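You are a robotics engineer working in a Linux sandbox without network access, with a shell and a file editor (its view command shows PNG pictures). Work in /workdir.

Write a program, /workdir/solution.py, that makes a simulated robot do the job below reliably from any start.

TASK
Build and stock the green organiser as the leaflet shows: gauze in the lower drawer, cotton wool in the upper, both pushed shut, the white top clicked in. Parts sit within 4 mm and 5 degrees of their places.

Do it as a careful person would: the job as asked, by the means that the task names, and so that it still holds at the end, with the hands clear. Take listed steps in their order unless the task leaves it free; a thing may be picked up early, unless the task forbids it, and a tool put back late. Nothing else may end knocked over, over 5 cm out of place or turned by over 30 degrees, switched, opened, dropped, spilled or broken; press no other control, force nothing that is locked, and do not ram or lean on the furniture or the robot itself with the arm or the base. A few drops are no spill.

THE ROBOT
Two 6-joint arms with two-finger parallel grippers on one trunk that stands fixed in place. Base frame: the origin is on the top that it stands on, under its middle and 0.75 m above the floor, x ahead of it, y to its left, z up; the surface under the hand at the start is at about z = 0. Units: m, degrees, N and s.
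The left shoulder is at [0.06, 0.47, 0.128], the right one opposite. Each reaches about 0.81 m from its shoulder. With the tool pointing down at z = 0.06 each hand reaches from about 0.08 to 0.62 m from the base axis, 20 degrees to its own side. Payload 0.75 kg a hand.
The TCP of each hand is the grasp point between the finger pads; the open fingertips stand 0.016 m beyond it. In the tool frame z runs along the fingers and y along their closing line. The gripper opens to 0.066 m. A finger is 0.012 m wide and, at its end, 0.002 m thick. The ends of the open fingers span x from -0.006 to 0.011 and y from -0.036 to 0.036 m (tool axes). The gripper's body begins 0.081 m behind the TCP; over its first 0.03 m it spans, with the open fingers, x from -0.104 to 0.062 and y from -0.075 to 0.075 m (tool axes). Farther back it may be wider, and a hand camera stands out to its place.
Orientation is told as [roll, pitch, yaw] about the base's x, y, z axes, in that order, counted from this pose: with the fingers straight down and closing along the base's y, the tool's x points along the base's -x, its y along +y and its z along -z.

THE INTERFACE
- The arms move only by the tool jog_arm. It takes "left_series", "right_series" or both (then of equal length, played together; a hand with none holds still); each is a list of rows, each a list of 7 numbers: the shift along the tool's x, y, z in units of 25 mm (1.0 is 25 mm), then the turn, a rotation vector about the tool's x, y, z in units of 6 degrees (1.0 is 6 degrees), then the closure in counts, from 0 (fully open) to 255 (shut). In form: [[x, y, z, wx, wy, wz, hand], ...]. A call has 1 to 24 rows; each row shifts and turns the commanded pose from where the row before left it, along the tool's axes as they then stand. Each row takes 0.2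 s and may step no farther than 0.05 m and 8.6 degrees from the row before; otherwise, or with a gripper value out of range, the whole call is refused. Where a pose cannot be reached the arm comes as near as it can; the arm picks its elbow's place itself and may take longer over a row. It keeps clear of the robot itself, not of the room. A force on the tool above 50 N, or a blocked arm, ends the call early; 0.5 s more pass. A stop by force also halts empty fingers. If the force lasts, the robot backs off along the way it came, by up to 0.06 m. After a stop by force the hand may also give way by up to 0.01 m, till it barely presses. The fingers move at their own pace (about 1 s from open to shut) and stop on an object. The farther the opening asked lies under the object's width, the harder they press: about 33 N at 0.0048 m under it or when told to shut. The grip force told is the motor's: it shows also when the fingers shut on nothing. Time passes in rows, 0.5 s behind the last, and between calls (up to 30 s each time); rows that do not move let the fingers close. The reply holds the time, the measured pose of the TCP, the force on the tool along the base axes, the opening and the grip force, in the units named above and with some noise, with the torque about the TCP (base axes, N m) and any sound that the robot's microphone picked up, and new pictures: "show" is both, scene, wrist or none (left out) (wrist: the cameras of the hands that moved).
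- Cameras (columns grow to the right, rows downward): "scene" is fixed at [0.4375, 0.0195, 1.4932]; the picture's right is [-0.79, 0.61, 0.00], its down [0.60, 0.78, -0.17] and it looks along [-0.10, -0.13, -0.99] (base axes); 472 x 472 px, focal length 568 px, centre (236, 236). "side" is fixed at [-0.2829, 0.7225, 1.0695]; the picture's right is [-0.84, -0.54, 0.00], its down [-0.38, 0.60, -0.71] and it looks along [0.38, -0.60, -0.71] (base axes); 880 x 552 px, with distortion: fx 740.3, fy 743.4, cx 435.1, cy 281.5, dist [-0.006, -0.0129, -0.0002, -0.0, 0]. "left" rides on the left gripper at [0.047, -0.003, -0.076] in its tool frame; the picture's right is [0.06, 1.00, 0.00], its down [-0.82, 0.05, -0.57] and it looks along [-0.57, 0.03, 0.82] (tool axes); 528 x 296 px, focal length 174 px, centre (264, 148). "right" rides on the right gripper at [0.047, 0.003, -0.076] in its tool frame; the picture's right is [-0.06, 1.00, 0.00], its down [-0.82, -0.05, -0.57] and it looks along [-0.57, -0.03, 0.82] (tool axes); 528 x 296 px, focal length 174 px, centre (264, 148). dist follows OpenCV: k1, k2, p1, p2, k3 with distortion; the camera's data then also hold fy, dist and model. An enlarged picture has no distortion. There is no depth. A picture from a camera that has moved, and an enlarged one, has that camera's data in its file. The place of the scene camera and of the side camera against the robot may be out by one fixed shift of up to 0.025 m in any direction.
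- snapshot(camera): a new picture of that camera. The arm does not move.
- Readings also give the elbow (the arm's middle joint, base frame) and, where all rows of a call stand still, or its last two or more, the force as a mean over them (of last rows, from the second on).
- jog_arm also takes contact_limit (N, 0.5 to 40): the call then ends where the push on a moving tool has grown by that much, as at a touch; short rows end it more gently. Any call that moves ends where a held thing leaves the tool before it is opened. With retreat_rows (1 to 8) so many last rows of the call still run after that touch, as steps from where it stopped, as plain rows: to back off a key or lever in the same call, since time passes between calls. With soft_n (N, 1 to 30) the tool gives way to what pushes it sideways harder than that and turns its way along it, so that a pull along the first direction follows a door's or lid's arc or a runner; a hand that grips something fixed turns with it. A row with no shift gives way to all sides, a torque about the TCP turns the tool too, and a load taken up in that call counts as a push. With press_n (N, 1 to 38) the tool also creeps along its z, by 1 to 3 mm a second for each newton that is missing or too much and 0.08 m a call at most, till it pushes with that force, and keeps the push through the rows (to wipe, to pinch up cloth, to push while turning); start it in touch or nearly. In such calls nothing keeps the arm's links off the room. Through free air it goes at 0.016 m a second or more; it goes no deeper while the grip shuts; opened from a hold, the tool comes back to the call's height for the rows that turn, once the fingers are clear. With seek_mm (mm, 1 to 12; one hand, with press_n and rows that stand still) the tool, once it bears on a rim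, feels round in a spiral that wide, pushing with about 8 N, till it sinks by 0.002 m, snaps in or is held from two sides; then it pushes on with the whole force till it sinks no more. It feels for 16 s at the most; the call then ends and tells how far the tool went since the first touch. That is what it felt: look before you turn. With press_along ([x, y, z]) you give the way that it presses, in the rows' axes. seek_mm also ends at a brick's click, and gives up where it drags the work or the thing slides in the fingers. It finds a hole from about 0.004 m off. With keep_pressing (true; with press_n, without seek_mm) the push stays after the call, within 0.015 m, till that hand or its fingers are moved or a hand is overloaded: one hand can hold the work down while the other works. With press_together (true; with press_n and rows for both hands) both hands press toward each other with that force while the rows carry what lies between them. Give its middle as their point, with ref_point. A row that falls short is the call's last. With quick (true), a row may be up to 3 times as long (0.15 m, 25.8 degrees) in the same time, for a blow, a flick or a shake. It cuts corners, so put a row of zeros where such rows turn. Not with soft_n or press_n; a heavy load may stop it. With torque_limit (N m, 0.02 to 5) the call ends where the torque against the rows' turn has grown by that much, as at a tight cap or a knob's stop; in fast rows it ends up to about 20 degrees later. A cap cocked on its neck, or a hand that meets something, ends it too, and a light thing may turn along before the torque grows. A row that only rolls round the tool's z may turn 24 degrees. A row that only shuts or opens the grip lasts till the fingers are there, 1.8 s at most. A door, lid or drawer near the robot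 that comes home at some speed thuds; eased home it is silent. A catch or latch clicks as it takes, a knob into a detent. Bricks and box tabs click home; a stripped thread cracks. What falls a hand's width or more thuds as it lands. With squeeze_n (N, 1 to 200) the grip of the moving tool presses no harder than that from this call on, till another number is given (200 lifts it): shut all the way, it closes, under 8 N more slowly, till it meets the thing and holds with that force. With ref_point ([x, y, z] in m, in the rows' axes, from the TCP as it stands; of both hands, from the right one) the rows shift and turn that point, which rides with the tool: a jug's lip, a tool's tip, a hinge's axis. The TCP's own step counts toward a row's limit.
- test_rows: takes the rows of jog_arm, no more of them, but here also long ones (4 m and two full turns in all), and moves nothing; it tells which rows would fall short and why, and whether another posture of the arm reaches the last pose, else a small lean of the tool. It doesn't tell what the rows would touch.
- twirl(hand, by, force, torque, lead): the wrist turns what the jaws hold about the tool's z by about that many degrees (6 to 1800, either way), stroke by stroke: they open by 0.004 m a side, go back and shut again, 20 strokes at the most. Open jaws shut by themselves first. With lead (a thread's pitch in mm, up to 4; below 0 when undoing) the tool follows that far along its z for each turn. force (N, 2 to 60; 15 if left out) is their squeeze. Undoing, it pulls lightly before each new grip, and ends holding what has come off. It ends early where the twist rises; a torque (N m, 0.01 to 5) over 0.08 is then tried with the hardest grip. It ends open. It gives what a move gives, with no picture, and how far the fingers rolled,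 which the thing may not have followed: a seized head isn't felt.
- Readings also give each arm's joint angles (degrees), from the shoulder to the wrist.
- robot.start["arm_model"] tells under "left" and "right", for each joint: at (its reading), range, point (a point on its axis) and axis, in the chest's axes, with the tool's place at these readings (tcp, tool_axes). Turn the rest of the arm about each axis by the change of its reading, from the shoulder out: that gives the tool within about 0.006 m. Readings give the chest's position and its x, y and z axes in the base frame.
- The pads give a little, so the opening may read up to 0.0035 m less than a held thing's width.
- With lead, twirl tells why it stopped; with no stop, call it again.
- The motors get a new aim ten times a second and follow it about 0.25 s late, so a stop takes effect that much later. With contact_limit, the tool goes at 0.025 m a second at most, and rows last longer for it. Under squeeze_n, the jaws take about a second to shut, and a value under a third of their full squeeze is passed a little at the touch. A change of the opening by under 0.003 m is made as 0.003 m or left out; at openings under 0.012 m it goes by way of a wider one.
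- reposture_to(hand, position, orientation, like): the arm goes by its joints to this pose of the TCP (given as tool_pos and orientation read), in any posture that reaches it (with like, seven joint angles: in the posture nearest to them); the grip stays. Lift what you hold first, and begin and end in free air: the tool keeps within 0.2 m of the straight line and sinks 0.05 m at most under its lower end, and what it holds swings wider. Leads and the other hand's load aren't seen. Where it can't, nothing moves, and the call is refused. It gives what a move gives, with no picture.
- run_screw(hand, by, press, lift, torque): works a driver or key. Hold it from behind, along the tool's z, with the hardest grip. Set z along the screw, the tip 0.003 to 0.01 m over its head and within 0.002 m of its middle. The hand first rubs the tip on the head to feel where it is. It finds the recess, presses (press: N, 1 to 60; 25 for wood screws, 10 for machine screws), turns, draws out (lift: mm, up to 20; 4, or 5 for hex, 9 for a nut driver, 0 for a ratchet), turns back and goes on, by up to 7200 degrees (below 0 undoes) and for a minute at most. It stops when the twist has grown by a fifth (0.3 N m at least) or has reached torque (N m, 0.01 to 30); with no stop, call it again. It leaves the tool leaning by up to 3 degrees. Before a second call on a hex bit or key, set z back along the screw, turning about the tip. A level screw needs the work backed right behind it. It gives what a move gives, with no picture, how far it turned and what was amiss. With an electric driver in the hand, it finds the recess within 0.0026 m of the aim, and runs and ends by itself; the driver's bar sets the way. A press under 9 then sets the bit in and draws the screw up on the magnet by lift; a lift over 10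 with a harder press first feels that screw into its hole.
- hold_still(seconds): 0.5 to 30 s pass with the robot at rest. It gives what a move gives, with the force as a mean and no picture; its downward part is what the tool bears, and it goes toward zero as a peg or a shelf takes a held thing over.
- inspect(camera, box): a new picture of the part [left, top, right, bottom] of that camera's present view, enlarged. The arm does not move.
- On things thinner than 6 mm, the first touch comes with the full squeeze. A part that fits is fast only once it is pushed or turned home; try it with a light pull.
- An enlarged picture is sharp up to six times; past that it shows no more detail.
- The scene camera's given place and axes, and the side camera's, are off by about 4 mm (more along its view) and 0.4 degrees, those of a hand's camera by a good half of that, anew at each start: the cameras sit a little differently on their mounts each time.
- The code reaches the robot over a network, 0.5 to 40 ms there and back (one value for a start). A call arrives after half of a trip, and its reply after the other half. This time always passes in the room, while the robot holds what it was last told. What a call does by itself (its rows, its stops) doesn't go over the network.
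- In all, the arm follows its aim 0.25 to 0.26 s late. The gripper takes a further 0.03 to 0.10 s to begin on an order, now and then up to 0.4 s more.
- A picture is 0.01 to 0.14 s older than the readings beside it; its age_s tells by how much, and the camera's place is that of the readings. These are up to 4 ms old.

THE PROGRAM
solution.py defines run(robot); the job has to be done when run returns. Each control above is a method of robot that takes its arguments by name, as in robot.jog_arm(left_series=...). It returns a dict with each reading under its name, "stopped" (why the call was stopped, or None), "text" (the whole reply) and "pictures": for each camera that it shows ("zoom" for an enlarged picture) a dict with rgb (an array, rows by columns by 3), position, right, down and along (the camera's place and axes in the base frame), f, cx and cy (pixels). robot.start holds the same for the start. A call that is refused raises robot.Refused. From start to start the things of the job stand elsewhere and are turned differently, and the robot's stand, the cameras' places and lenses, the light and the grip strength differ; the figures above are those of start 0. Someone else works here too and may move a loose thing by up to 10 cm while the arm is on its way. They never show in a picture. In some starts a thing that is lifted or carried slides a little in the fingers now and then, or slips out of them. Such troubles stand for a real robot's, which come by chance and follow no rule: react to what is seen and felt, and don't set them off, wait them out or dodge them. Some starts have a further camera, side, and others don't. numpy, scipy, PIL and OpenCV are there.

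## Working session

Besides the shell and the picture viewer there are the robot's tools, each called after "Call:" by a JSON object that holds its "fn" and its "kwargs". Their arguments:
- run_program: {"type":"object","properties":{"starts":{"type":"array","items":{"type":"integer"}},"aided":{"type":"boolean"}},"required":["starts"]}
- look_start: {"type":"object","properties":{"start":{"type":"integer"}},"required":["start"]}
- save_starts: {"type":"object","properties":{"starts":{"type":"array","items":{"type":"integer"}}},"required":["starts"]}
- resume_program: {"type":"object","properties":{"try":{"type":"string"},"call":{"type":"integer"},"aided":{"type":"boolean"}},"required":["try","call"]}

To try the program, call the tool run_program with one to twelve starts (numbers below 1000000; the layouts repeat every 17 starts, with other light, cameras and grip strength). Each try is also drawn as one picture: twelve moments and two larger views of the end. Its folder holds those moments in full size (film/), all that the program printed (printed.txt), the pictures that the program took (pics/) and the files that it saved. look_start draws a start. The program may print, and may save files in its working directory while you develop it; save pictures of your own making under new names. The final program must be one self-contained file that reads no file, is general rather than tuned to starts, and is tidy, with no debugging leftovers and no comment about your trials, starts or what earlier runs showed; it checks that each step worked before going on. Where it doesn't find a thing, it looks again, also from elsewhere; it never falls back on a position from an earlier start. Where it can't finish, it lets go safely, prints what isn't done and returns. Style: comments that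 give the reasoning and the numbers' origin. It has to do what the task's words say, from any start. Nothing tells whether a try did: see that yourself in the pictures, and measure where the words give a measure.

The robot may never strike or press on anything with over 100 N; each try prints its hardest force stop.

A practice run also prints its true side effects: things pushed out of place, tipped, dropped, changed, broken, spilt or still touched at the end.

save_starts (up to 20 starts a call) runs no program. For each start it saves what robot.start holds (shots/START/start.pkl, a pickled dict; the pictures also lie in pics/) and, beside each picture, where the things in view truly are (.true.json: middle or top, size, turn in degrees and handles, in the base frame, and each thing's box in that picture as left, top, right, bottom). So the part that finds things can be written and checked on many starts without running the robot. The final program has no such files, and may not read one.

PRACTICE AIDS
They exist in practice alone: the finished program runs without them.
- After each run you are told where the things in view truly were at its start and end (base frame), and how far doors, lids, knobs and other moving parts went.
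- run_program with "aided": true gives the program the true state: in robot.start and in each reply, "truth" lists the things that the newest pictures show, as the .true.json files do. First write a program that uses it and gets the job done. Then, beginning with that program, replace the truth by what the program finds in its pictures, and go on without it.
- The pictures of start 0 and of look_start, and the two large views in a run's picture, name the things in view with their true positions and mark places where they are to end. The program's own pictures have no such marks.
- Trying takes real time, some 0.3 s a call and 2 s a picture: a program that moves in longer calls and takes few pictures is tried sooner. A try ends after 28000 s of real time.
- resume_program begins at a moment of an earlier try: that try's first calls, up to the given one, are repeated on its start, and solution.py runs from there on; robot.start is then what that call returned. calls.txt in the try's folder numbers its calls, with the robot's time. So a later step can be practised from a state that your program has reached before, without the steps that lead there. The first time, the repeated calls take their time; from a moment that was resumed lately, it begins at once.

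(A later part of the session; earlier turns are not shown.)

```bash
cd /workdir && cat src/a_geometry.py src/b_shapes.py src/c_models.py
```

```text
import copy
import itertools
import math
from contextlib import contextmanager, suppress
from dataclasses import dataclass
from functools import cached_property, lru_cache

import cv2
import numpy as np
from scipy import ndimage
from scipy.linalg import block_diag
from scipy.optimize import least_squares
from scipy.spatial import ConvexHull
from scipy.spatial.transform import Rotation

MM = 0.001
DEG = math.pi / 180
EX, EY, EZ = np.eye(3)
inverse = np.linalg.inv


class Setback(Exception):
    """A step did not go as planned; the message tells what was seen."""


# --------------------------------------------------------------------------------------
# Poses (4 x 4 matrices)
# --------------------------------------------------------------------------------------

def rot(vector):
    return cv2.Rodrigues(np.asarray(vector, float))[0]


def rotvec(matrix):
    return Rotation.from_matrix(matrix[..., :3, :3]).as_rotvec()


def pose(place=(0, 0, 0), axes=None):
    T = np.eye(4)
    T[:3, 3] = place
    if axes is not None:
        T[:3, :3] = axes
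    return T


def shift(x=0.0, y=0.0, z=0.0):
    return pose((x, y, z))


def turn(axis, angle):
    return pose(axes=rot(np.asarray(axis) * angle))


def swivelled(T, point, axis, degrees):
    """The pose turned by each of the angles about an axis through the point."""
    return [pose(point) @ turn(axis, angle * DEG) @ pose(-point) @ T for angle in degrees]


def apply(T, points):
    return np.asarray(points, float) @ T[:3, :3].T + T[:3, 3]


def apply_each(poses, points):
    return points @ np.swapaxes(poses[:, :3, :3], 1, 2) + poses[:, None, :3, 3]


def scaled(T, scale):
    return pose(T[:3, 3] * scale, T[:3, :3])


def small(step):
    """The pose of six numbers: a shift and a rotation vector."""
    return pose(step[:3], rot(step[3:6]))


def numbers(T):
    return np.r_[T[:3, 3], rotvec(T)]


def adjoint(T):
    """Carries six such numbers from the frame T to the frame in which T is given."""
    axes = T[:3, :3]
    return np.block([[axes, np.cross(T[:3, 3], axes.T).T], [np.zeros((3, 3)), axes]])


def gap(A, B):
    """Distance and angle between two poses."""
    step = numbers(inverse(A) @ B)
    return norm(step[:3]), norm(step[3:])


def between(A, B, part):
    return A @ small(numbers(inverse(A) @ B) * part)


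def norm(vector):
    return float(np.linalg.norm(vector))


def unit(vectors):
    vectors = np.asarray(vectors, float)
    return vectors / (np.linalg.norm(vectors, axis=-1, keepdims=True) + 1e-12)


def yaw_of(T):
    return math.atan2(T[1, 0], T[0, 0])


def wrap(angle, period=2 * math.pi):
    return (angle + period / 2) % period - period / 2


def level(x, y, z, yaw):
    return pose((x, y, z), rot(EZ * yaw))


# The tool's pose at orientation [0, 0, 0]: fingers down, closing along y.
DOWN = pose(axes=np.diag([-1.0, 1.0, -1.0]))
HALF_TURNS = (np.eye(4), turn(EZ, math.pi))


# --------------------------------------------------------------------------------------
# Shapes: unions of convex solids, with points along their edges and on their faces
# --------------------------------------------------------------------------------------

def box(xs, ys, zs):
    return np.array([(x, y, z) for x in xs for y in ys for z in zs], float)


def grid(xs, ys, step):
    return box(*(np.arange(low, high + step / 2, step) for low, high in (xs, ys)), (0,))


def prism(outline, zs):
    return np.array([(x, y, z) for x, y in outline for z in zs], float)


def ring(radius, z, count=24):
    angles = np.arange(count) * 2 * math.pi / count
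    return np.c_[radius * np.cos(angles), radius * np.sin(angles), np.full(count, z)]


def creases(hull):
    """The hull's edges, as the two faces that meet there and the two corners."""
    normals = hull.equations[:, :3]
    for a, neighbours in enumerate(hull.neighbors):
        for opposite, b in enumerate(neighbours):
            if a < b and normals[a] @ normals[b] < 0.999:
                yield (a, b, *np.delete(hull.simplices[a], opposite))


class Solids:
    """Convex solids, each given by its corners; tells what lies in them or behind them."""

    def __init__(self, corner_sets):
        self.corner_sets = [np.asarray(corners, float) for corners in corner_sets]
        self.hulls = [ConvexHull(corners) for corners in self.corner_sets]
        planes = [np.unique(hull.equations.round(7), axis=0) for hull in self.hulls]
        self.planes = np.vstack(planes)
        self.firsts = np.cumsum([0] + [len(p) for p in planes[:-1]])
        self.corners = np.vstack(self.corner_sets)
        self.low, self.high = self.corners.min(0), self.corners.max(0)
        self.middle = (self.low + self.high) / 2
        self.bounds = box(*zip(self.low, self.high))

    @cached_property
    def wire(self):
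        """Points along the solids' edges, closer together on small solids."""
        points = [self.corners]
        for corners, hull in zip(self.corner_sets, self.hulls):
            for a, b, i, j in creases(hull):
                length = norm(corners[i] - corners[j])
                points.append(np.linspace(corners[i], corners[j], 2 + int(length / (3 * MM + 0.02 * length)))[1:-1])
        return np.vstack(points)

    def near(self, low, high, berth=0.0):
        """Which of the boxes, given by their lowest and highest corners, reach into the bounds?"""
        return ((high > self.low - berth) & (low < self.high + berth)).all(-1)

    def distance(self, points):
        """Below zero inside; outside, never more than the true distance."""
        heights = points @ self.planes[:, :3].T + self.planes[:, 3]
        return np.maximum.reduceat(heights, self.firsts, axis=-1).min(-1)

    def cut(self, eye, points, berth=0.0):
        """For each point: does the straight line from the eye to it pass through a solid?"""
        hit = self.near(np.minimum(points, eye), np.maximum(points, eye), berth)
        if hit.any():
            at_eye = (self.planes[:, :3] @ eye + self.planes[:, 3] - berth).astype(np.float32)
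            rate = ((points[hit] - eye) @ self.planes[:, :3].T).astype(np.float32)
            rate[np.abs(rate) < 1e-12] = 1e-12
            crossing = -at_eye / rate
            enters = np.maximum.reduceat(np.where(rate < 0, crossing, 0), self.firsts, axis=1)
            leaves = np.minimum.reduceat(np.where(rate > 0, crossing, 1), self.firsts, axis=1)
            hit[hit] = (np.maximum(enters, 0) < np.minimum(leaves, 1)).any(1)
        return hit

    def gaps(self, other, poses, enough):
        """Distances to other solids at each of their poses in this frame, up to `enough`."""
        gaps = np.full(len(poses), enough)
        bounds = apply_each(poses, other.bounds)
        close = np.flatnonzero(self.near(bounds.min(1), bounds.max(1), enough))
        if len(close):
            for a, b, relative in ((self, other, poses[close]), (other, self, inverse(poses[close]))):
                points = apply_each(relative, b.wire)
                which, index = np.nonzero(a.near(points, points, enough))
                if len(which):
                    np.minimum.at(gaps, close[which], a.distance(points[which, index]))
        return gaps


def solids_mm(*corner_sets):
    return Solids([np.asarray(corners, float) * MM for corners in corner_sets])


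class Shape(Solids):
    """A thing to be found in pictures. Corners and marks are given in mm at scale 1.

    paint: a colour's name, or a function that names the colour of each point in mm.
    marks: printed or punched outlines, as rows of point, direction, lighter side and the face's normal.
    rounded: whether its edges show only where they are its outline.
    roughness: by how many mm the real outline strays from the model's.
    """

    def __init__(self, corner_sets, paint, marks=(), spacing=3.0, rounded=False, roughness=0.0):
        super().__init__([np.asarray(corners, float) * MM for corners in corner_sets])
        self.roughness = roughness * MM
        self._sample_edges(spacing * MM)
        marks = np.reshape(marks, (-1, 4, 3))
        self.points = np.vstack([self.points, marks[:, 0] * MM])
        self.along = np.vstack([self.along, unit(marks[:, 1])])
        self.lighter = np.vstack([self.lighter, unit(marks[:, 2])])
        self.faces = np.vstack([self.faces, marks[:, [3, 3]]])
        self.round = np.r_[self.round | rounded, np.zeros(len(marks), bool)]
        self.weight = np.r_[self.weight, np.ones(len(marks))]
        self._sample_faces(2 * spacing * MM)
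        self.colours = np.array([paint(*p) if callable(paint) else paint for p in self.skin / MM])

    def _sample_edges(self, spacing):
        ends, parts, faces, first = [], [], [], 0
        for hull, corners in zip(self.hulls, self.corner_sets):
            for a, b, i, j in creases(hull):
                count = round(norm(corners[i] - corners[j]) / spacing + 0.1)
                parts += list((np.arange(count) + 0.5) / max(count, 1))
                ends += [(first + i, first + j)] * count
                faces += [hull.equations[[a, b], :3]] * count
            first += len(corners)
        ends, parts, faces = np.array(ends), np.array(parts), np.array(faces)
        start, span = self.corners[ends[:, 0]], self.corners[ends[:, 1]] - self.corners[ends[:, 0]]
        points, along = start + span * parts[:, None], unit(span)

        # Where solids touch, an edge may be flush or a hollow corner: probe a circle round it.
        angles = (np.arange(24) + 0.5) * math.pi / 12
        across = np.cross(along, faces[:, 0])
        filled = np.mean([self.distance(points + 0.2 * MM * (math.cos(a) * faces[:, 0] + math.sin(a) * across)) < 0
                          for a in angles], axis=0)
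        bend = np.arccos(np.clip((faces[:, 0] * faces[:, 1]).sum(1), -1, 1))
        outward = unit(faces.sum(1))
        free = self.distance(points + 0.2 * MM * outward) > 0
        ridge = free & (filled < (math.pi - bend) / (2 * math.pi) + 0.06)
        hollow = (filled > 0.62) & (filled < 0.9)
        # Light comes from above, so along a ridge the face that looks up is the lighter one.
        upward = (faces[:, :, 2].max(1) > 0.8) & ridge & (bend > 50 * DEG)
        lighter = -unit(outward * (1, 1, 0)) * upward[:, None]
        faces[hollow] = 0

        keep = ridge | hollow
        self.ends, self.parts = ends[keep], parts[keep]
        self.points, self.along, self.faces = points[keep], along[keep], faces[keep]
        self.lighter, self.round = lighter[keep], (ridge & (bend < 35 * DEG))[keep]
        self.weight = np.where(hollow, 0.25, 1.0)[keep]

    def _sample_faces(self, spacing):
        random = np.random.default_rng(0)
        triangles = np.vstack([c[h.simplices] for h, c in zip(self.hulls, self.corner_sets)])
        normals = np.vstack([h.equations[:, :3] for h in self.hulls])
        areas = np.linalg.norm(np.cross(triangles[:, 1] - triangles[:, 0], triangles[:, 2] - triangles[:, 0]), axis=1) / 2
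        count = int(np.clip(areas.sum() / spacing ** 2, 300, 1500))
        which = np.searchsorted(np.cumsum(areas), (np.arange(count) + 0.5) / count * areas.sum())
        points = np.einsum("nk,nkj->nj", random.dirichlet(np.ones(3), count), triangles[which])
        outside = self.distance(points + 0.2 * MM * normals[which]) > 0
        self.skin, self.skin_normals = points[outside], normals[which][outside]

    def edges_seen(self, eye):
        """Indices of the edge points that show from the eye (in the shape's frame)."""
        rays = unit(eye - self.points)
        facing = np.einsum("nkj,nj->nk", self.faces, rays)
        index = np.flatnonzero((facing.max(1) >= 0) & (~self.round | (facing.min(1) <= 0)))
        lifted = self.points[index] + 0.1 * MM * self.faces[index].sum(1) + 0.3 * MM * rays[index]
        return index[~self.cut(eye, lifted)]

    def skin_seen(self, eye):
        index = np.flatnonzero((unit(eye - self.skin) * self.skin_normals).sum(1) > 0.2)
        return index[~self.cut(eye, self.skin[index] + 0.2 * MM * self.skin_normals[index])]


# --------------------------------------------------------------------------------------
# The kit. Lengths are mm, measured from enlarged pictures and given for a shell 240 mm wide;
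# the whole kit comes in one common scale, which is found from the shell.
# Shell frame: x to the right as seen from the drawers' side, y to the back, z up from its foot.
# --------------------------------------------------------------------------------------

FLOOR, RIM = 2.2, 99.6
INSIDE_Y = 73.4                          # inner faces of the front and back walls
BAY_LEFT, BAY_RIGHT = -117.4, -31.3      # inner faces of the drawers' bay
BAY_X = (BAY_LEFT + BAY_RIGHT) / 2
RAIL, LEDGE = 46.0, 92.0                 # what the upper drawer and the top rest on
TRAY_LEFT, TRAY_RIGHT = -28.8, 117.4     # inner faces of the part that takes the dividers
TRAY_X = (TRAY_LEFT + TRAY_RIGHT) / 2
LOW_Y, TALL_Y = -23.0, 18.9              # grooves of the long dividers
THIRD = 24.35                            # grooves of the low short dividers, from the tray's middle
PLATE = 1.42                             # half a divider's thickness
DRAWER_X, DRAWER_Y, DRAWER_Z = 41.9, 74.7, 39.0
TOP_X, TOP_Y, TOP_Z = 42.3, 72.55, 16.4


def groove(x, y, facing, foot, height):
    """Two ribs with flared tops, standing out from a wall; facing 0 is toward +y."""
    section = ((1.7, foot), (4.15, foot), (4.15, height), (1.7, height - 4))
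    return [apply(level(x, y, 0, facing * DEG), [(side * u, v, z) for u, z in section for v in (0, 3.6)])
            for side in (-1, 1)]


def floor_holes():
    """The tray's floor has patches of oval holes, lying and standing by turns."""
    patches = [(k * 48.45, -48.75, 2, 2) for k in (-1, 0, 1)] + [(0, -2.05, 9, 1)] + [(k * 37.3, 47.45, 4, 1) for k in (-1, 1)]
    marks = []
    for x, y, columns, rows in patches:
        for i, j in itertools.product(range(2 * columns + 1), range(2 * rows + 1)):
            if (i + j) % 2 == 0:
                a, b, phase = (2.0, 3.15, 0) if j % 2 else (3.15, 2.0, math.pi / 2)
                for angle in phase + np.arange(6) * math.pi / 3:
                    c, s = math.cos(angle), math.sin(angle)
                    point = (TRAY_X + x + (i - columns) * 6.01 + a * c, y + (j - rows) * 6.71 + b * s, FLOOR)
                    marks.append([point, (-a * s, b * c, 0), (b * c, a * s, 0), EZ])
    return marks


def make_shell():
    def corner(radius, k):   # the rounded front right corner
        return 108.5 + radius * math.sin(k * math.pi / 8), -64.5 - radius * math.cos(k * math.pi / 8)

    bay, front_height = (BAY_LEFT, BAY_RIGHT), 42.5
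    solids = [prism([(-120, -76), (-120, 76), (120, 76)] + [corner(11.5, k) for k in range(5)], (0, FLOOR)),
              box((-120, BAY_LEFT), (-76, INSIDE_Y), (FLOOR, RIM)),
              box((BAY_RIGHT, TRAY_LEFT), (-76, INSIDE_Y), (FLOOR, RIM)),
              box((-120, 120), (INSIDE_Y, 76), (FLOOR, RIM)),
              box(bay, (-76, -INSIDE_Y), (90.4, RIM)),
              box(bay, (-76, -68.6), (RAIL - 2, RAIL)),
              box((TRAY_LEFT, 108.5), (-76, -INSIDE_Y), (FLOOR, front_height))]
    solids += [prism([corner(r, j) for r in (8.9, 11.5) for j in (k, k + 1)], (FLOOR, front_height)) for k in range(4)]
    for xs in ((BAY_LEFT, BAY_LEFT + 6.5), (BAY_RIGHT - 6.5, BAY_RIGHT)):
        solids += [box(xs, (-INSIDE_Y, INSIDE_Y), (LEDGE - 2, LEDGE)), box(xs, (-68.6, INSIDE_Y), (RAIL - 2, RAIL))]
    ys = np.linspace(-64.5, INSIDE_Y, 7)   # the right wall sweeps up toward the back
    zs = np.polyval(np.polyfit([-64.5, -40, 0, 40, INSIDE_Y], [front_height, 49.9, 61.6, 79.3, RIM], 4), ys)
    solids += [[(x, ys[j], z) for x in (TRAY_RIGHT, 120) for j in (k, k + 1) for z in (FLOOR, zs[j])] for k in range(6)]
    for y, height in ((LOW_Y, 40), (TALL_Y, 60)):
        solids += groove(TRAY_LEFT, y, -90, FLOOR, height) + groove(TRAY_RIGHT, y, 90, FLOOR, height)
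    solids += groove(TRAY_X, INSIDE_Y, 180, FLOOR, 56.7)
    solids += groove(TRAY_X - THIRD, -INSIDE_Y, 0, FLOOR, 37.3) + groove(TRAY_X + THIRD, -INSIDE_Y, 0, FLOOR, 37.3)
    return Shape(solids, "green", floor_holes())


def divider_solids(length, height, grooves=()):
    """A plate along x on its tapered foot, with grooves on both faces."""
    half = length / 2
    solids = [np.vstack([box((-half, half), (-PLATE, PLATE), (6, height)), box((1 - half, half - 1), (-0.7, 0.7), (0,))])]
    for x in grooves:
        solids += groove(x, PLATE, 0, 6, height - 4) + groove(x, -PLATE, 180, 6, height - 4)
    return solids


def make_drawer():
    x, y, heights = DRAWER_X, DRAWER_Y, (1.8, DRAWER_Z)
    solids = [prism([(-x, -y), (x, -y), (x, y - 3.8), (x - 3.3, y), (3.3 - x, y), (-x, y - 3.8)], (0, 1.8)),
              box((-x, x), (-y, 1.9 - y), heights), box((3.3 - x, x - 3.3), (y - 1.9, y), heights),
              box((-9.5, 9.5), (-y - 12, -y), (14.7, 26.5))]
    for side in (-1, 1):
        solids += [box((side * x, side * (x - 1.9)), (1.9 - y, y - 3.8), heights),
                   prism([(side * (x - u), y - v) for u, v in ((0, 3.8), (1.9, 3.8), (3.3, 1.9), (3.3, 0))], heights)]
    return Shape(solids, lambda u, v, w: "knob" if v < -y - 4 else "green")


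def make_top():
    x, y, wall, heights = TOP_X, TOP_Y, 2.5, (3, TOP_Z)
    solids = [np.vstack([box((-x, x), (-y, y), (3,)), box((1 - x, x - 1), (1 - y, y - 1), (0,))]),
              box((wall - x, x - wall), (-1.7, 1.7), heights)]
    for side in (-1, 1):
        solids += [box((-x, x), (side * y, side * (y - wall)), heights),
                   box((side * x, side * (x - wall)), (wall - y, y - wall), heights)]
    return Shape(solids, "white")


def make_bottle():
    def paint(x, y, z):
        return "bright" if z > 96 else "brown" if z > 66 else "any"

    bands = [[point, np.cross(EZ, point), EZ * lighter, unit(point * (1, 1, 0))]
             for z, lighter in ((20.5, 1), (56.5, -1), (62.5, 0)) for point in ring(17.1, z, 36)]
    return Shape([np.vstack([ring(15.7, 0), ring(17.1, 4), ring(17.1, 73.5), ring(8, 94)]),
                  np.vstack([ring(10.8, 94), ring(10.8, 110.2)])], paint, bands, spacing=2.5)


def make_cotton():
    outline = [(sx * x, sy * y) for sx in (-1, 1) for sy in (-1, 1) for x, y in ((23, 42), (20.5, 49), (13, 52))]
    return Shape([prism(outline, (0, 23))], "bright", rounded=True, roughness=1.2)


SHELL, DRAWER, TOP, BOTTLE, COTTON = make_shell(), make_drawer(), make_top(), make_bottle(), make_cotton()
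GAUZE = Shape([box((-24.2, 24.2), (-52.4, 52.4), (0, 19.6))], "label", rounded=True)


@dataclass
class Divider:
    name: str
    length: float
    height: float
    grooves: tuple
    racked: tuple        # its place on the board on which the dividers come
    seat: tuple          # x, y and turn (degrees) in the shell
    mouth: float         # height of the lower of the two grooves that take it
    edge: float          # height of the highest edge on which its foot could land
    wall: tuple          # direction of a wall that is higher still and can guide it

    def __post_init__(self):
        self.solids = divider_solids(self.length, self.height, self.grooves)
        self.shape = Shape(self.solids, "white", spacing=2)


FRONT_ROW, BACK_ROW = (LOW_Y - PLATE - INSIDE_Y) / 2, (TALL_Y + PLATE + INSIDE_Y) / 2
DIVIDERS = [Divider("tall long divider", 144.9, 65.6, (0,), (0, -4.8), (TRAY_X, TALL_Y, 0), 60, 70, (-1, 0)),
            Divider("low long divider", 144.9, 43.6, (-THIRD, THIRD), (0, -59), (TRAY_X, LOW_Y, 0), 40, 55, (-1, 0)),
            Divider("left short divider", 47.9, 40.1, (), (-68.7, -113.7), (TRAY_X - THIRD, FRONT_ROW, 90), 40, 46, (0, 0)),
            Divider("right short divider", 47.9, 40.1, (), (-1.5, -113.7), (TRAY_X + THIRD, FRONT_ROW, 90), 40, 46, (0, 0)),
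            Divider("tall short divider", 52.2, 59.9, (), (66.5, -113.7), (TRAY_X, BACK_ROW, 90), 60, 68, (0, 1))]
BOARD = 8.3              # thickness of the boards on which the parts are laid out
RACK = Shape([box((-106.9, 106.9), (-141, 141), (0, BOARD))]
             + [solid + (*d.racked, BOARD) for d in DIVIDERS for solid in d.solids],
             lambda x, y, z: "white" if z > BOARD + 0.1 else "wood" if y < 20 else "any")

# How each thing may rest on the table, the right way up first.
RESTS = {shape: [np.eye(4)] for shape in (SHELL, RACK, DRAWER, GAUZE, COTTON, TOP, BOTTLE)}
RESTS[BOTTLE].append(shift(-50 * MM, 0, 17.1 * MM) @ turn(EY, math.pi / 2))
RESTS.update({d.shape: [shift(z=(PLATE + 3.6 * bool(d.grooves)) * MM) @ turn(EX, math.pi / 2) @ pose(-d.shape.middle)] for d in DIVIDERS})

# From afar, the things themselves score more than this, and whatever else looks like them scores less.
LIKENESS = {SHELL: 0.25, RACK: 0.25, BOTTLE: 0.25, DRAWER: 0.5, GAUZE: 0.5, COTTON: 0.55, TOP: 0.6}
```

```bash
cd /workdir && cat src/d_vision.py src/e_body.py src/f_world.py
```

```text
# --------------------------------------------------------------------------------------
# Pictures, and fitting a shape's edges to them
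# --------------------------------------------------------------------------------------

class View:
    """A picture with its camera. `camera` is the pose of (right, down, along) in the frame
    in which things are to be measured; `screens` are the bodies that may hide things."""

    def __init__(self, picture, camera=None, screens=()):
        self.rgb = np.asarray(picture["rgb"], np.float32)
        self.f = float(picture["f"])
        self.centre = np.array([picture["cx"], picture["cy"]], float) - 0.5   # to pixel indices
        self.size = np.array(self.rgb.shape[1::-1])
        self.camera = given_camera(picture) if camera is None else camera
        self.screens = list(screens)
        self.smooth = cv2.GaussianBlur(self.rgb, (0, 0), 0.6)

    def pixels(self, points):
        local = apply(inverse(self.camera), points)
        depth = local[..., 2:]
        return np.where(depth > 0.01, local[..., :2] / np.maximum(depth, 0.01) * self.f + self.centre, -1e4)

    def rays(self, pixels):
        flat = (np.asarray(pixels, float) - self.centre) / self.f
        return np.concatenate([flat, np.ones_like(flat[..., :1])], -1) @ self.camera[:3, :3].T

    def at_height(self, pixels, z):
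        rays = self.rays(pixels)
        return self.camera[:3, 3] + rays * (z - self.camera[2, 3]) / rays[..., 2:]

    def shows(self, points, border=3):
        pixels = self.pixels(points)
        shown = ((pixels >= border) & (pixels < self.size - 1 - border)).all(-1)
        for body in self.screens:
            back = inverse(body.pose)
            shown[shown] = ~body.solids.cut(apply(back, self.camera[:3, 3]), apply(back, points[shown]), body.berth)
        return shown

    def but(self, **changes):
        other = copy.copy(self)
        other.__dict__.update(changes)
        return other

    def shrunk(self, factor):
        rgb = cv2.resize(self.rgb, None, fx=1 / factor, fy=1 / factor, interpolation=cv2.INTER_AREA)
        return self.but(rgb=rgb, smooth=cv2.GaussianBlur(rgb, (0, 0), 0.6), size=np.array(rgb.shape[1::-1]),
                        f=self.f / factor, centre=(self.centre + 0.5) / factor - 0.5)

    def without(self, *bodies):
        return self.but(screens=[body for body in self.screens if body not in bodies])

    def edges(self, shape, T, scale):
        """The shape's edge points in view: their indices, pixels and normals in the picture."""
        index = shape.edges_seen(apply(inverse(T), self.camera[:3, 3]) / scale)
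        index = index[self.shows(apply(T, shape.points[index] * scale))]
        points = apply(T, shape.points[index] * scale)
        pixels = self.pixels(points)
        tangents = self.pixels(points + MM * shape.along[index] @ T[:3, :3].T) - pixels
        return index, pixels, unit(tangents)[:, ::-1] * (1, -1)

    def skin(self, shape, T, scale):
        """Each of the shape's colours that is in view, with the pixels at which it should show."""
        index = shape.skin_seen(apply(inverse(T), self.camera[:3, 3]) / scale)
        index = index[self.shows(apply(T, shape.skin[index] * scale))]
        pixels, colours = self.pixels(apply(T, shape.skin[index] * scale)), shape.colours[index]
        return [(name, pixels[colours == name]) for name in np.unique(colours) if name != "any"]


def given_camera(picture):
    u, _, vt = np.linalg.svd(np.array([picture["right"], picture["down"], picture["along"]], float).T)
    return pose(picture["position"], u @ vt)


def sample(image, pixels):
    """The image between its pixels, at an array of (column, row)."""
    flat = pixels.reshape(-1, 2).astype(np.float32)
    padded = np.resize(flat, (-(-len(flat) // 1000), 1000, 2))   # remap limits a map's sides
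    values = cv2.remap(image, padded, None, cv2.INTER_LINEAR, borderMode=cv2.BORDER_REPLICATE)
    return values.reshape(-1, *image.shape[2:])[:len(flat)].reshape(*pixels.shape[:-1], *image.shape[2:])


def colour_maps(view):
    """How well each pixel fits each colour that the models name, from 0 to 1."""
    def ramp(values, no, yes):
        return np.clip((values - no) / (yes - no), 0, 1)

    log = np.log(view.smooth + 5)
    light = log.mean(-1)
    tint = log - light[..., None]
    chroma = np.abs(tint).max(-1)
    cast = np.median(tint[chroma <= max(0.15, np.percentile(chroma, 20))], axis=0)   # most of the room is grey
    red, green, blue = np.moveaxis(tint - cast, -1, 0)
    green, warm, light = green - (red + blue) / 2, red - blue, light - np.percentile(light, 97)
    grey, blue = ramp(green, 0.14, 0.07) * ramp(abs(warm - 0.03), 0.3, 0.14), ramp(warm + green.clip(0), -0.2, -0.45)
    white = grey * ramp(light, -1.15, -0.75)
    return {"green": ramp(green, 0.08, 0.17), "knob": ramp(green, 0.06, 0.15), "white": white,
            "bright": grey * ramp(light, -0.45, -0.2), "black": ramp(light, -0.6, -1.0), "wood": ramp(warm, 0.15, 0.33),
            "brown": ramp(warm, 0.05, 0.2) * ramp(light, -0.6, -0.95),
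            "label": np.maximum(white, blue) * ndimage.maximum_filter(ndimage.uniform_filter(blue, 4), 31)}


def edge_motion(view, shape, T, scale, index, pixels, normals):
    """The edge points' weights, and how each moves across its edge with the shape's shift, turn and growth."""
    local = shape.points[index] * scale
    points = apply(T, local)
    eye_frame = apply(inverse(view.camera), points)
    pull = np.c_[normals, -(normals * eye_frame[:, :2]).sum(1) / eye_frame[:, 2]] * view.f / eye_frame[:, 2:]
    pull = pull @ view.camera[:3, :3].T @ T[:3, :3]
    # Points that crowd together in the picture tell no more than a few would.
    apart = np.linalg.norm(view.pixels(points + 3 * MM * shape.along[index] @ T[:3, :3].T) - pixels, axis=1)
    return shape.weight[index] * np.minimum(apart / 4, 1), np.c_[pull, np.cross(local, pull), (local * pull).sum(1)]


def edge_offers(view, shape, T, scale, reach):
    """Across each visible edge point of the shape, the picture's strongest edges within `reach` px:
    their offsets (px) and merits (0 to 1), followed by what edge_motion gives."""
    index, pixels, normals = view.edges(shape, T, scale)
    if len(index) < 3:
        return None
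    offsets = np.arange(-reach - 1, reach + 1.01, 0.5)
    lengthwise = normals[:, None, None, ::-1] * (-1, 1) * np.array([-2, -1, 0, 1, 2])[:, None]
    spots = pixels[:, None, None] + normals[:, None, None] * offsets[:, None, None] + lengthwise
    profile = sample(view.smooth, spots).mean(2)
    slope = profile[:, 2:] - profile[:, :-2]
    shade = slope.mean(-1)
    strength = np.sqrt(shade ** 2 + 2 * ((slope - shade[..., None]) ** 2).sum(-1))
    before, here, after = strength[:, :-2], strength[:, 1:-1], strength[:, 2:]
    place = offsets[2:-2] + 0.25 * (after - before) / np.maximum(2 * here - before - after, 1e-6)
    contrast = here / (profile[:, 2:-2].mean(-1) + 20)
    merit = np.where((here >= before) & (here > after), contrast ** 2 / (contrast ** 2 + 0.03 ** 2), 0)
    merit *= np.sqrt(here / (here.max(1, keepdims=True) + 1e-6))

    points = apply(T, shape.points[index] * scale)
    lighter = ((view.pixels(points + MM * shape.lighter[index] @ T[:3, :3].T) - pixels) * normals).sum(1)
    merit *= np.where(shade[:, 1:-1] * np.sign(lighter)[:, None] < -0.7 * here, 0.35, 1)
    best = np.argsort(-merit, axis=1)[:, :4]
    return (np.take_along_axis(place, best, 1), np.take_along_axis(merit, best, 1),
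            *edge_motion(view, shape, T, scale, index, pixels, normals))


def doubt(shifts, turns, growth=1e-6, about=(0, 0, 0)):
    """Covariance of a pose and scale: shifts in mm, turns in degrees about a point of the shape."""
    spread = np.diag(np.r_[np.broadcast_to(shifts, 3) * MM, np.broadcast_to(turns, 3) * DEG, growth])
    spread[:3, 3:6] = np.cross(about, spread[3:6, 3:6]).T
    return spread @ spread.T


CHANCE = 0.3             # the share of a shape's edges that a wrong pose finds in a busy picture


@dataclass
class Fit:
    pose: np.ndarray
    scale: float
    match: float = 0.0            # share of the expected edges that the pictures show
    support: float = 0.0          # weighted number of edge points found
    covariance: np.ndarray = None
    evidence: float = 0.0         # support beyond what chance gives, less a price for straying from the belief


def fit_edges(view, shape, guess, scale, covariance, reach=6, start=None, seeds=24):
    """Refines a pose, believed to be `guess` with that covariance, till the edges meet the picture's.

    Thin walls give double edges and so false minima; several seeds are annealed side by side.
    """
    fit = Fit(guess if start is None else start, scale, covariance=covariance)
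    random = np.random.default_rng(0)
    # Neighbouring points err alike, so their pull is reckoned as that of points 1.5 px in doubt.
    stiffness = inverse(covariance) * 1.5 ** 2
    for span, count in ((reach, seeds), (max(3, reach / 2), seeds // 2 + 1), (2, 1)):
        offers = edge_offers(view, shape, fit.pose, fit.scale, span)
        if offers is None:
            return Fit(guess, scale, covariance=covariance)
        place, merit, weight, motion = offers
        drift = np.r_[numbers(inverse(guess) @ fit.pose), fit.scale / scale - 1]
        seed_spread = inverse((motion.T * weight) @ motion / weight.sum() * 16 / span ** 2 + stiffness / 2)
        steps = random.standard_normal((count, 7)) @ np.linalg.cholesky((seed_spread + seed_spread.T) / 2).T
        steps[0] = 0
        for blur in np.geomspace(span / 2.5, 0.6, 8):
            miss = place - (steps @ motion.T)[..., None]
            share = merit * np.exp(-0.5 * np.minimum((miss / blur) ** 2, 60))
            met = share.max(-1) @ weight
            share *= (weight / (share.sum(-1) + 0.15))[..., None]
            normal = (motion.T * share.sum(-1)[:, None]) @ motion + stiffness
            pull = (share * miss).sum(-1) @ motion - (drift + steps) @ stiffness
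            steps += np.linalg.solve(normal, pull[..., None])[..., 0]
        evidence = met - CHANCE * weight.sum() - 0.3 * np.einsum("si,ij,sj->s", drift + steps, stiffness, drift + steps)
        best = np.argmax(evidence)
        fit = Fit(fit.pose @ small(steps[best]), fit.scale * (1 + steps[best, 6]), met[best] / weight.sum(),
                  met[best], inverse(normal[best]) * 1.5 ** 2, evidence[best])
    return fit


def edge_maps(view, blur):
    """How near each pixel lies to an edge of each of eight directions, less the clutter there."""
    log = np.log(view.smooth + 20)   # makes edges equally strong in dim and in bright light
    dx, dy = (cv2.Sobel(log, cv2.CV_32F, *order, scale=1 / 8) for order in ((1, 0), (0, 1)))
    xx, yy, xy = ((a * b).mean(-1) for a, b in ((dx, dx), (dy, dy), (dx, dy)))
    angle = 0.5 * np.arctan2(2 * xy, xx - yy)
    merit = (xx + yy) / (xx + yy + 0.04 ** 2)
    maps = np.dstack([cv2.GaussianBlur(merit * np.cos(angle - k * math.pi / 8) ** 16, (0, 0), blur) for k in range(8)])
    return (maps - 0.7 * maps.mean(-1, keepdims=True)) * max(blur, 1)


def direction_of(normals):
    return np.round(np.arctan2(normals[..., 1], normals[..., 0]) * 8 / math.pi).astype(int) % 8


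def search_edges(view, shape, variants, scale, reach, depths, keep=4):
    """Poses that are worth refining: the outline of each variant of the pose, at several
    relative distances, is slid over the picture by up to `reach` px."""
    pad = reach + 60
    maps = np.pad(edge_maps(view, 1.6), ((pad, pad), (pad, pad), (0, 0)))
    steps = np.arange(-reach, reach + 1, 2)
    slides = ((steps[:, None] * maps.shape[1] + steps) * 8).ravel()
    typical = variants[len(variants) // 2]
    index = view.edges(shape, typical, scale)[0]
    index = index[shape.weight[index] > 0.5]
    if len(index) < 8:
        return []
    index = index[np.linspace(0, len(index) - 1, min(len(index), 400)).astype(int)]
    middle, eye = apply(typical, shape.points[index].mean(0) * scale), view.camera[:3, 3]
    found = []
    for variant, depth in itertools.product(variants, depths):
        T = pose((middle - eye) * (depth - 1)) @ variant
        points = apply(T, shape.points[index] * scale)
        pixels = view.pixels(points)
        tangents = view.pixels(points + MM * shape.along[index] @ T[:3, :3].T) - pixels
        columns, rows = (np.clip(pixels.round(), -59, view.size + 58).astype(int) + pad).T
        cells = (rows * maps.shape[1] + columns) * 8 + direction_of(tangents[:, ::-1] * (1, -1))
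        score = maps.ravel()[slides[:, None] + cells].mean(1).reshape(len(steps), -1)
        peaks = np.argwhere((score == ndimage.maximum_filter(score, 3)) & (score >= 0.85 * score.max()))
        found += [(score[r, c], T, np.array([steps[c], steps[r]])) for r, c in peaks]
    chosen = []
    for _, T, slide in sorted(found, key=lambda item: -item[0]):
        if len(chosen) < keep and all(norm(slide - other) > 4 for _, other in chosen):
            chosen.append((T, slide))
    poses = []
    for T, slide in chosen:
        old, new = unit(view.rays([view.pixels(middle), view.pixels(middle) + slide]))
        poses.append(pose(eye, rot(np.cross(old, new))) @ pose(-eye) @ T)
    return poses


def locate(view, thing, covariance, reach=0, variants=None, depths=(1,)):
    """Fits a thing near where it is believed to be; with `reach` (px) its outline is searched for first."""
    view = view.without(thing)
    stray = thing.shape.roughness * view.f / norm(thing.centre - view.camera[:3, 3])
    if stray > 1:
        view, reach = view.shrunk(stray), round(reach / stray)
    starts = [thing.pose]
    if reach:
        starts += search_edges(view, thing.shape, variants or [thing.pose], thing.scale, reach, depths)
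    fits = [fit_edges(view, thing.shape, thing.pose, thing.scale, covariance, 6, start) for start in starts]
    best = max(fits, key=lambda fit: fit.evidence)
    return fit_edges(view, thing.shape, thing.pose, thing.scale, covariance, 4, best.pose)


# --------------------------------------------------------------------------------------
# The robot's body. Joints: waist, shoulder, elbow, forearm roll, wrist pitch, wrist spin.
# --------------------------------------------------------------------------------------

def hinge(axis, angles, offset=(0, 0, 0)):
    """Poses shifted by `offset` and then turned about y or z by each of the angles."""
    i, j = {"y": (2, 0), "z": (0, 1)}[axis]
    T = np.tile(pose(offset), (*np.shape(angles), 1, 1))
    T[..., i, i] = T[..., j, j] = np.cos(angles)
    T[..., j, i] = np.sin(angles)
    T[..., i, j] = -T[..., j, i]
    return T


class Chain:
    """An arm's kinematics, with the lengths taken from the robot's own description.
    Its methods work on single poses and on arrays of them."""

    def __init__(self, model, chest):
        points = np.array(model["point"])
        self.shoulder = points[1] + chest
        upper = points[3] - points[1]
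        ahead = np.cross(model["axis"][1], EZ)
        self.upper = norm(upper)
        self.crank = math.atan2(upper @ ahead, upper[2]) - model["at"][1] * DEG   # the upper arm is L-shaped
        self.fore = norm(points[5] - points[3])
        self.hand = norm(model["tcp"] - points[5])

    def frames(self, q):
        """Poses of the upper arm, the forearm and the tool; z runs along each."""
        q = np.moveaxis(np.asarray(q, float), -1, 0)
        upper = hinge("z", q[0], self.shoulder) @ hinge("y", q[1])
        fore = upper @ hinge("y", q[2], self.upper * np.array([math.sin(self.crank), 0, math.cos(self.crank)]))
        tool = fore @ hinge("z", q[3], self.fore * EZ) @ hinge("y", q[4]) @ hinge("z", q[5], self.hand * EZ)
        return upper, fore, tool

    def tool(self, q):
        return self.frames(q)[2]

    def joints(self, T):
        """The elbow-up solution for a tool pose. Out of reach, the elbow comes out straight."""
        x, y, z = np.moveaxis(T[..., :3, 3] - self.hand * T[..., :3, 2] - self.shoulder, -1, 0)
        out = np.hypot(x, y)
        cosine = (out ** 2 + z ** 2 - self.upper ** 2 - self.fore ** 2) / (2 * self.upper * self.fore)
        bend = np.arccos(np.clip(cosine, -1, 1))
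        lean = np.arctan2(out, z) - np.arctan2(self.fore * np.sin(bend), self.upper + self.fore * np.cos(bend))
        waist = np.arctan2(y, x)
        rest = np.swapaxes(hinge("z", waist) @ hinge("y", lean + bend), -1, -2) @ T
        return np.stack([waist, lean - self.crank, bend + self.crank, np.arctan2(rest[..., 1, 2], rest[..., 0, 2]),
                         np.arccos(np.clip(rest[..., 2, 2], -1, 1)), np.arctan2(rest[..., 2, 1], -rest[..., 2, 0])], -1)

    def eased(self, T):
        """The pose, leaned about the TCP by up to 8 degrees if that is needed to keep the elbow bent."""
        wrist = T[:3, 3] - self.hand * T[:3, 2] - self.shoulder
        excess = norm(wrist) - 0.975 * (self.upper + self.fore)
        if excess < 0:
            return T
        axis = np.cross(T[:3, 2], unit(wrist))
        return pose(T[:3, 3], rot(unit(axis) * min(excess / self.hand / norm(axis), 8 * DEG)) @ T[:3, :3])


# The links as solids (mm, in the frames that Chain.frames gives), measured from enlarged pictures.
UPPER_ARM = solids_mm(box((-20, 20), (-52, 52), (-20, 60)), box((-10, 10), (-20, 20), (60, 280)),
                      box((-15, 72), (-48, 48), (280, 320)))
FOREARM = solids_mm(box((-18, 18), (-55, 55), (-15, 50)), box((-12, 12), (-22, 22), (50, 200)),
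                    np.vstack([ring(47, 200, 8), ring(47, 255, 8)]), np.vstack([ring(35, 255, 8), ring(35, 320, 8)]))
OUTRIGGER = solids_mm(box((-118, -62), (-27, 27), (-145, -95)), box((-62, -42), (-27, 27), (-140, -118)))
PALM = solids_mm(box((-38, 20), (-76, 76), (-108, -78)), box((20, 62), (-14, 14), (-104, -72)),
                 box((-42, 20), (-25, 25), (-135, -108)), box((-30, 30), (-25, 25), (-215, -135)))
PEDESTAL = solids_mm(np.vstack([ring(105, -140, 8), ring(105, -50, 8)]), np.vstack([ring(65, -50, 8), ring(65, 25, 8)]))
MAST = solids_mm(np.vstack([ring(58, -10, 12), ring(58, 60, 12), ring(45, 125, 12) - (8, 0, 0)]),
                 np.vstack([ring(35, 125, 8) - (14, 0, 0), ring(35, 580, 8) - (170, 0, 0)]))
TIP = 16 * MM            # the fingertips stand this far beyond the TCP


@lru_cache(maxsize=None)
def fingers(opening_mm):
    blade = np.vstack([box((-6, 6), (0, 2.4), (TIP / MM,)), box((-22, 22), (0, 24), (-40,))])
    root = np.array([(x, y, z) for x, z in ((22, -40), (33, -56), (33, -62), (25, -85), (-38, -85), (-22, -40)) for y in (0, 24)])
    return solids_mm(*[(part + (0, opening_mm / 2, 0)) * (1, side, 1) for part in (blade, root) for side in (-1, 1)])


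# Postures that are used, in degrees: a little inside the joints' ranges, and away from the straight
# elbow and the straight wrist, where a small step of the tool takes a large one of the joints.
LOWEST, HIGHEST = np.array([[-170, -95, 32, -168, 14, -168], [170, 67, 165, 168, 123, 168]]) * DEG
EASE = np.array([20, 12, 35, 40, 30, 25]) * DEG


def strain(q):
    """0 for easy postures, rising toward the ends of the ranges, infinite beyond them."""
    room = np.minimum(q - LOWEST, HIGHEST - q) / EASE
    return np.where(room.min(-1) < 0, np.inf, (np.clip(1 - room, 0, 1) ** 2).sum(-1))


def sweep(a, b):
    """About how far the parts of the arm travel between two postures (m)."""
    return np.linalg.norm((np.asarray(a) - b) * (0.55, 0.55, 0.4, 0.22, 0.22, 0.12), axis=-1)


# --------------------------------------------------------------------------------------
# What stands around the arms
# --------------------------------------------------------------------------------------

@dataclass(eq=False)
class Body:
    solids: Solids
    pose: np.ndarray
    berth: float = 0.0            # extra room that it gets because its place is in doubt


class Thing(Body):
    """A part of the kit, where it was last seen."""

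    def __init__(self, name, shape, T, scale, berth=0.0):
        super().__init__(Solids([corners * scale for corners in shape.corner_sets]), T, berth)
        self.name, self.shape, self.scale = name, shape, scale

    @property
    def corners(self):
        return apply(self.pose, self.solids.bounds)

    @property
    def centre(self):
        return apply(self.pose, self.solids.middle)

    def placed(self, T):
        other = copy.copy(self)
        other.pose = T
        return other

    def yawed(self, limit, step):
        return swivelled(self.pose, self.centre, EZ, range(-limit, limit + 1, step))

    def at(self, x=0.0, y=0.0, z=0.0):
        """A shift given in the model's mm."""
        return pose(np.array([x, y, z]) * MM * self.scale)


def meet(a, b, room=4 * MM):
    """Do two bodies come nearer than that?"""
    return a.solids.gaps(b.solids, (inverse(a.pose) @ b.pose)[None], room)[0] < room


# The workplace (mm). Its frame lies on the table under the shelf's near front corner, x along the shelf.
LEAFLET = np.array([(x + d, y, z) for y in (-27, 391.5) for x, z in ((358.6, 0), (507.4, 261)) for d in (0, 3)])
SHELF = box((0, 496), (-168, 0), (369, 390))
MAT = box((30, 592), (208.5, 1026), (-0.5, 0))
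WORKPLACE = Shape([LEAFLET, SHELF, MAT], lambda x, y, z: "black" if z < 1 else "white", spacing=8)
FURNITURE = [solids_mm(SHELF, box((35, 496), (-168, -90), (390, 520)), box((55, 496), (-90, -15), (390, 440))),
             solids_mm(LEAFLET), solids_mm(box((425, 585), (405, 680), (0, 110))),  # the finished sample
             solids_mm(box((-300, 620), (-200, -168), (0, 700))), solids_mm(box((580, 620), (-200, 1200), (0, 700)))]
FURNITURE += [solids_mm([(x + d, y, z) for d in (-10, 10) for y, z in ((-168, 227), (-150, 227), (-168, 369), (-30, 369))])
              for x in (71, 402)]                                                   # the shelf's brackets
TABLE = solids_mm(box((-600, 1200), (-1200, 1200), (-200, 0)))
CLUTTER = 135 * MM       # no part of the kit is taller, even standing on a board
ANYWHERE = solids_mm(box((180, 800), (-600, 600), (0, 121)), box((0, 180), (-340, 340), (0, 121)))   # where parts may stand
WORK_AREA = (-0.03, 0.68), (-0.65, 0.62)
```

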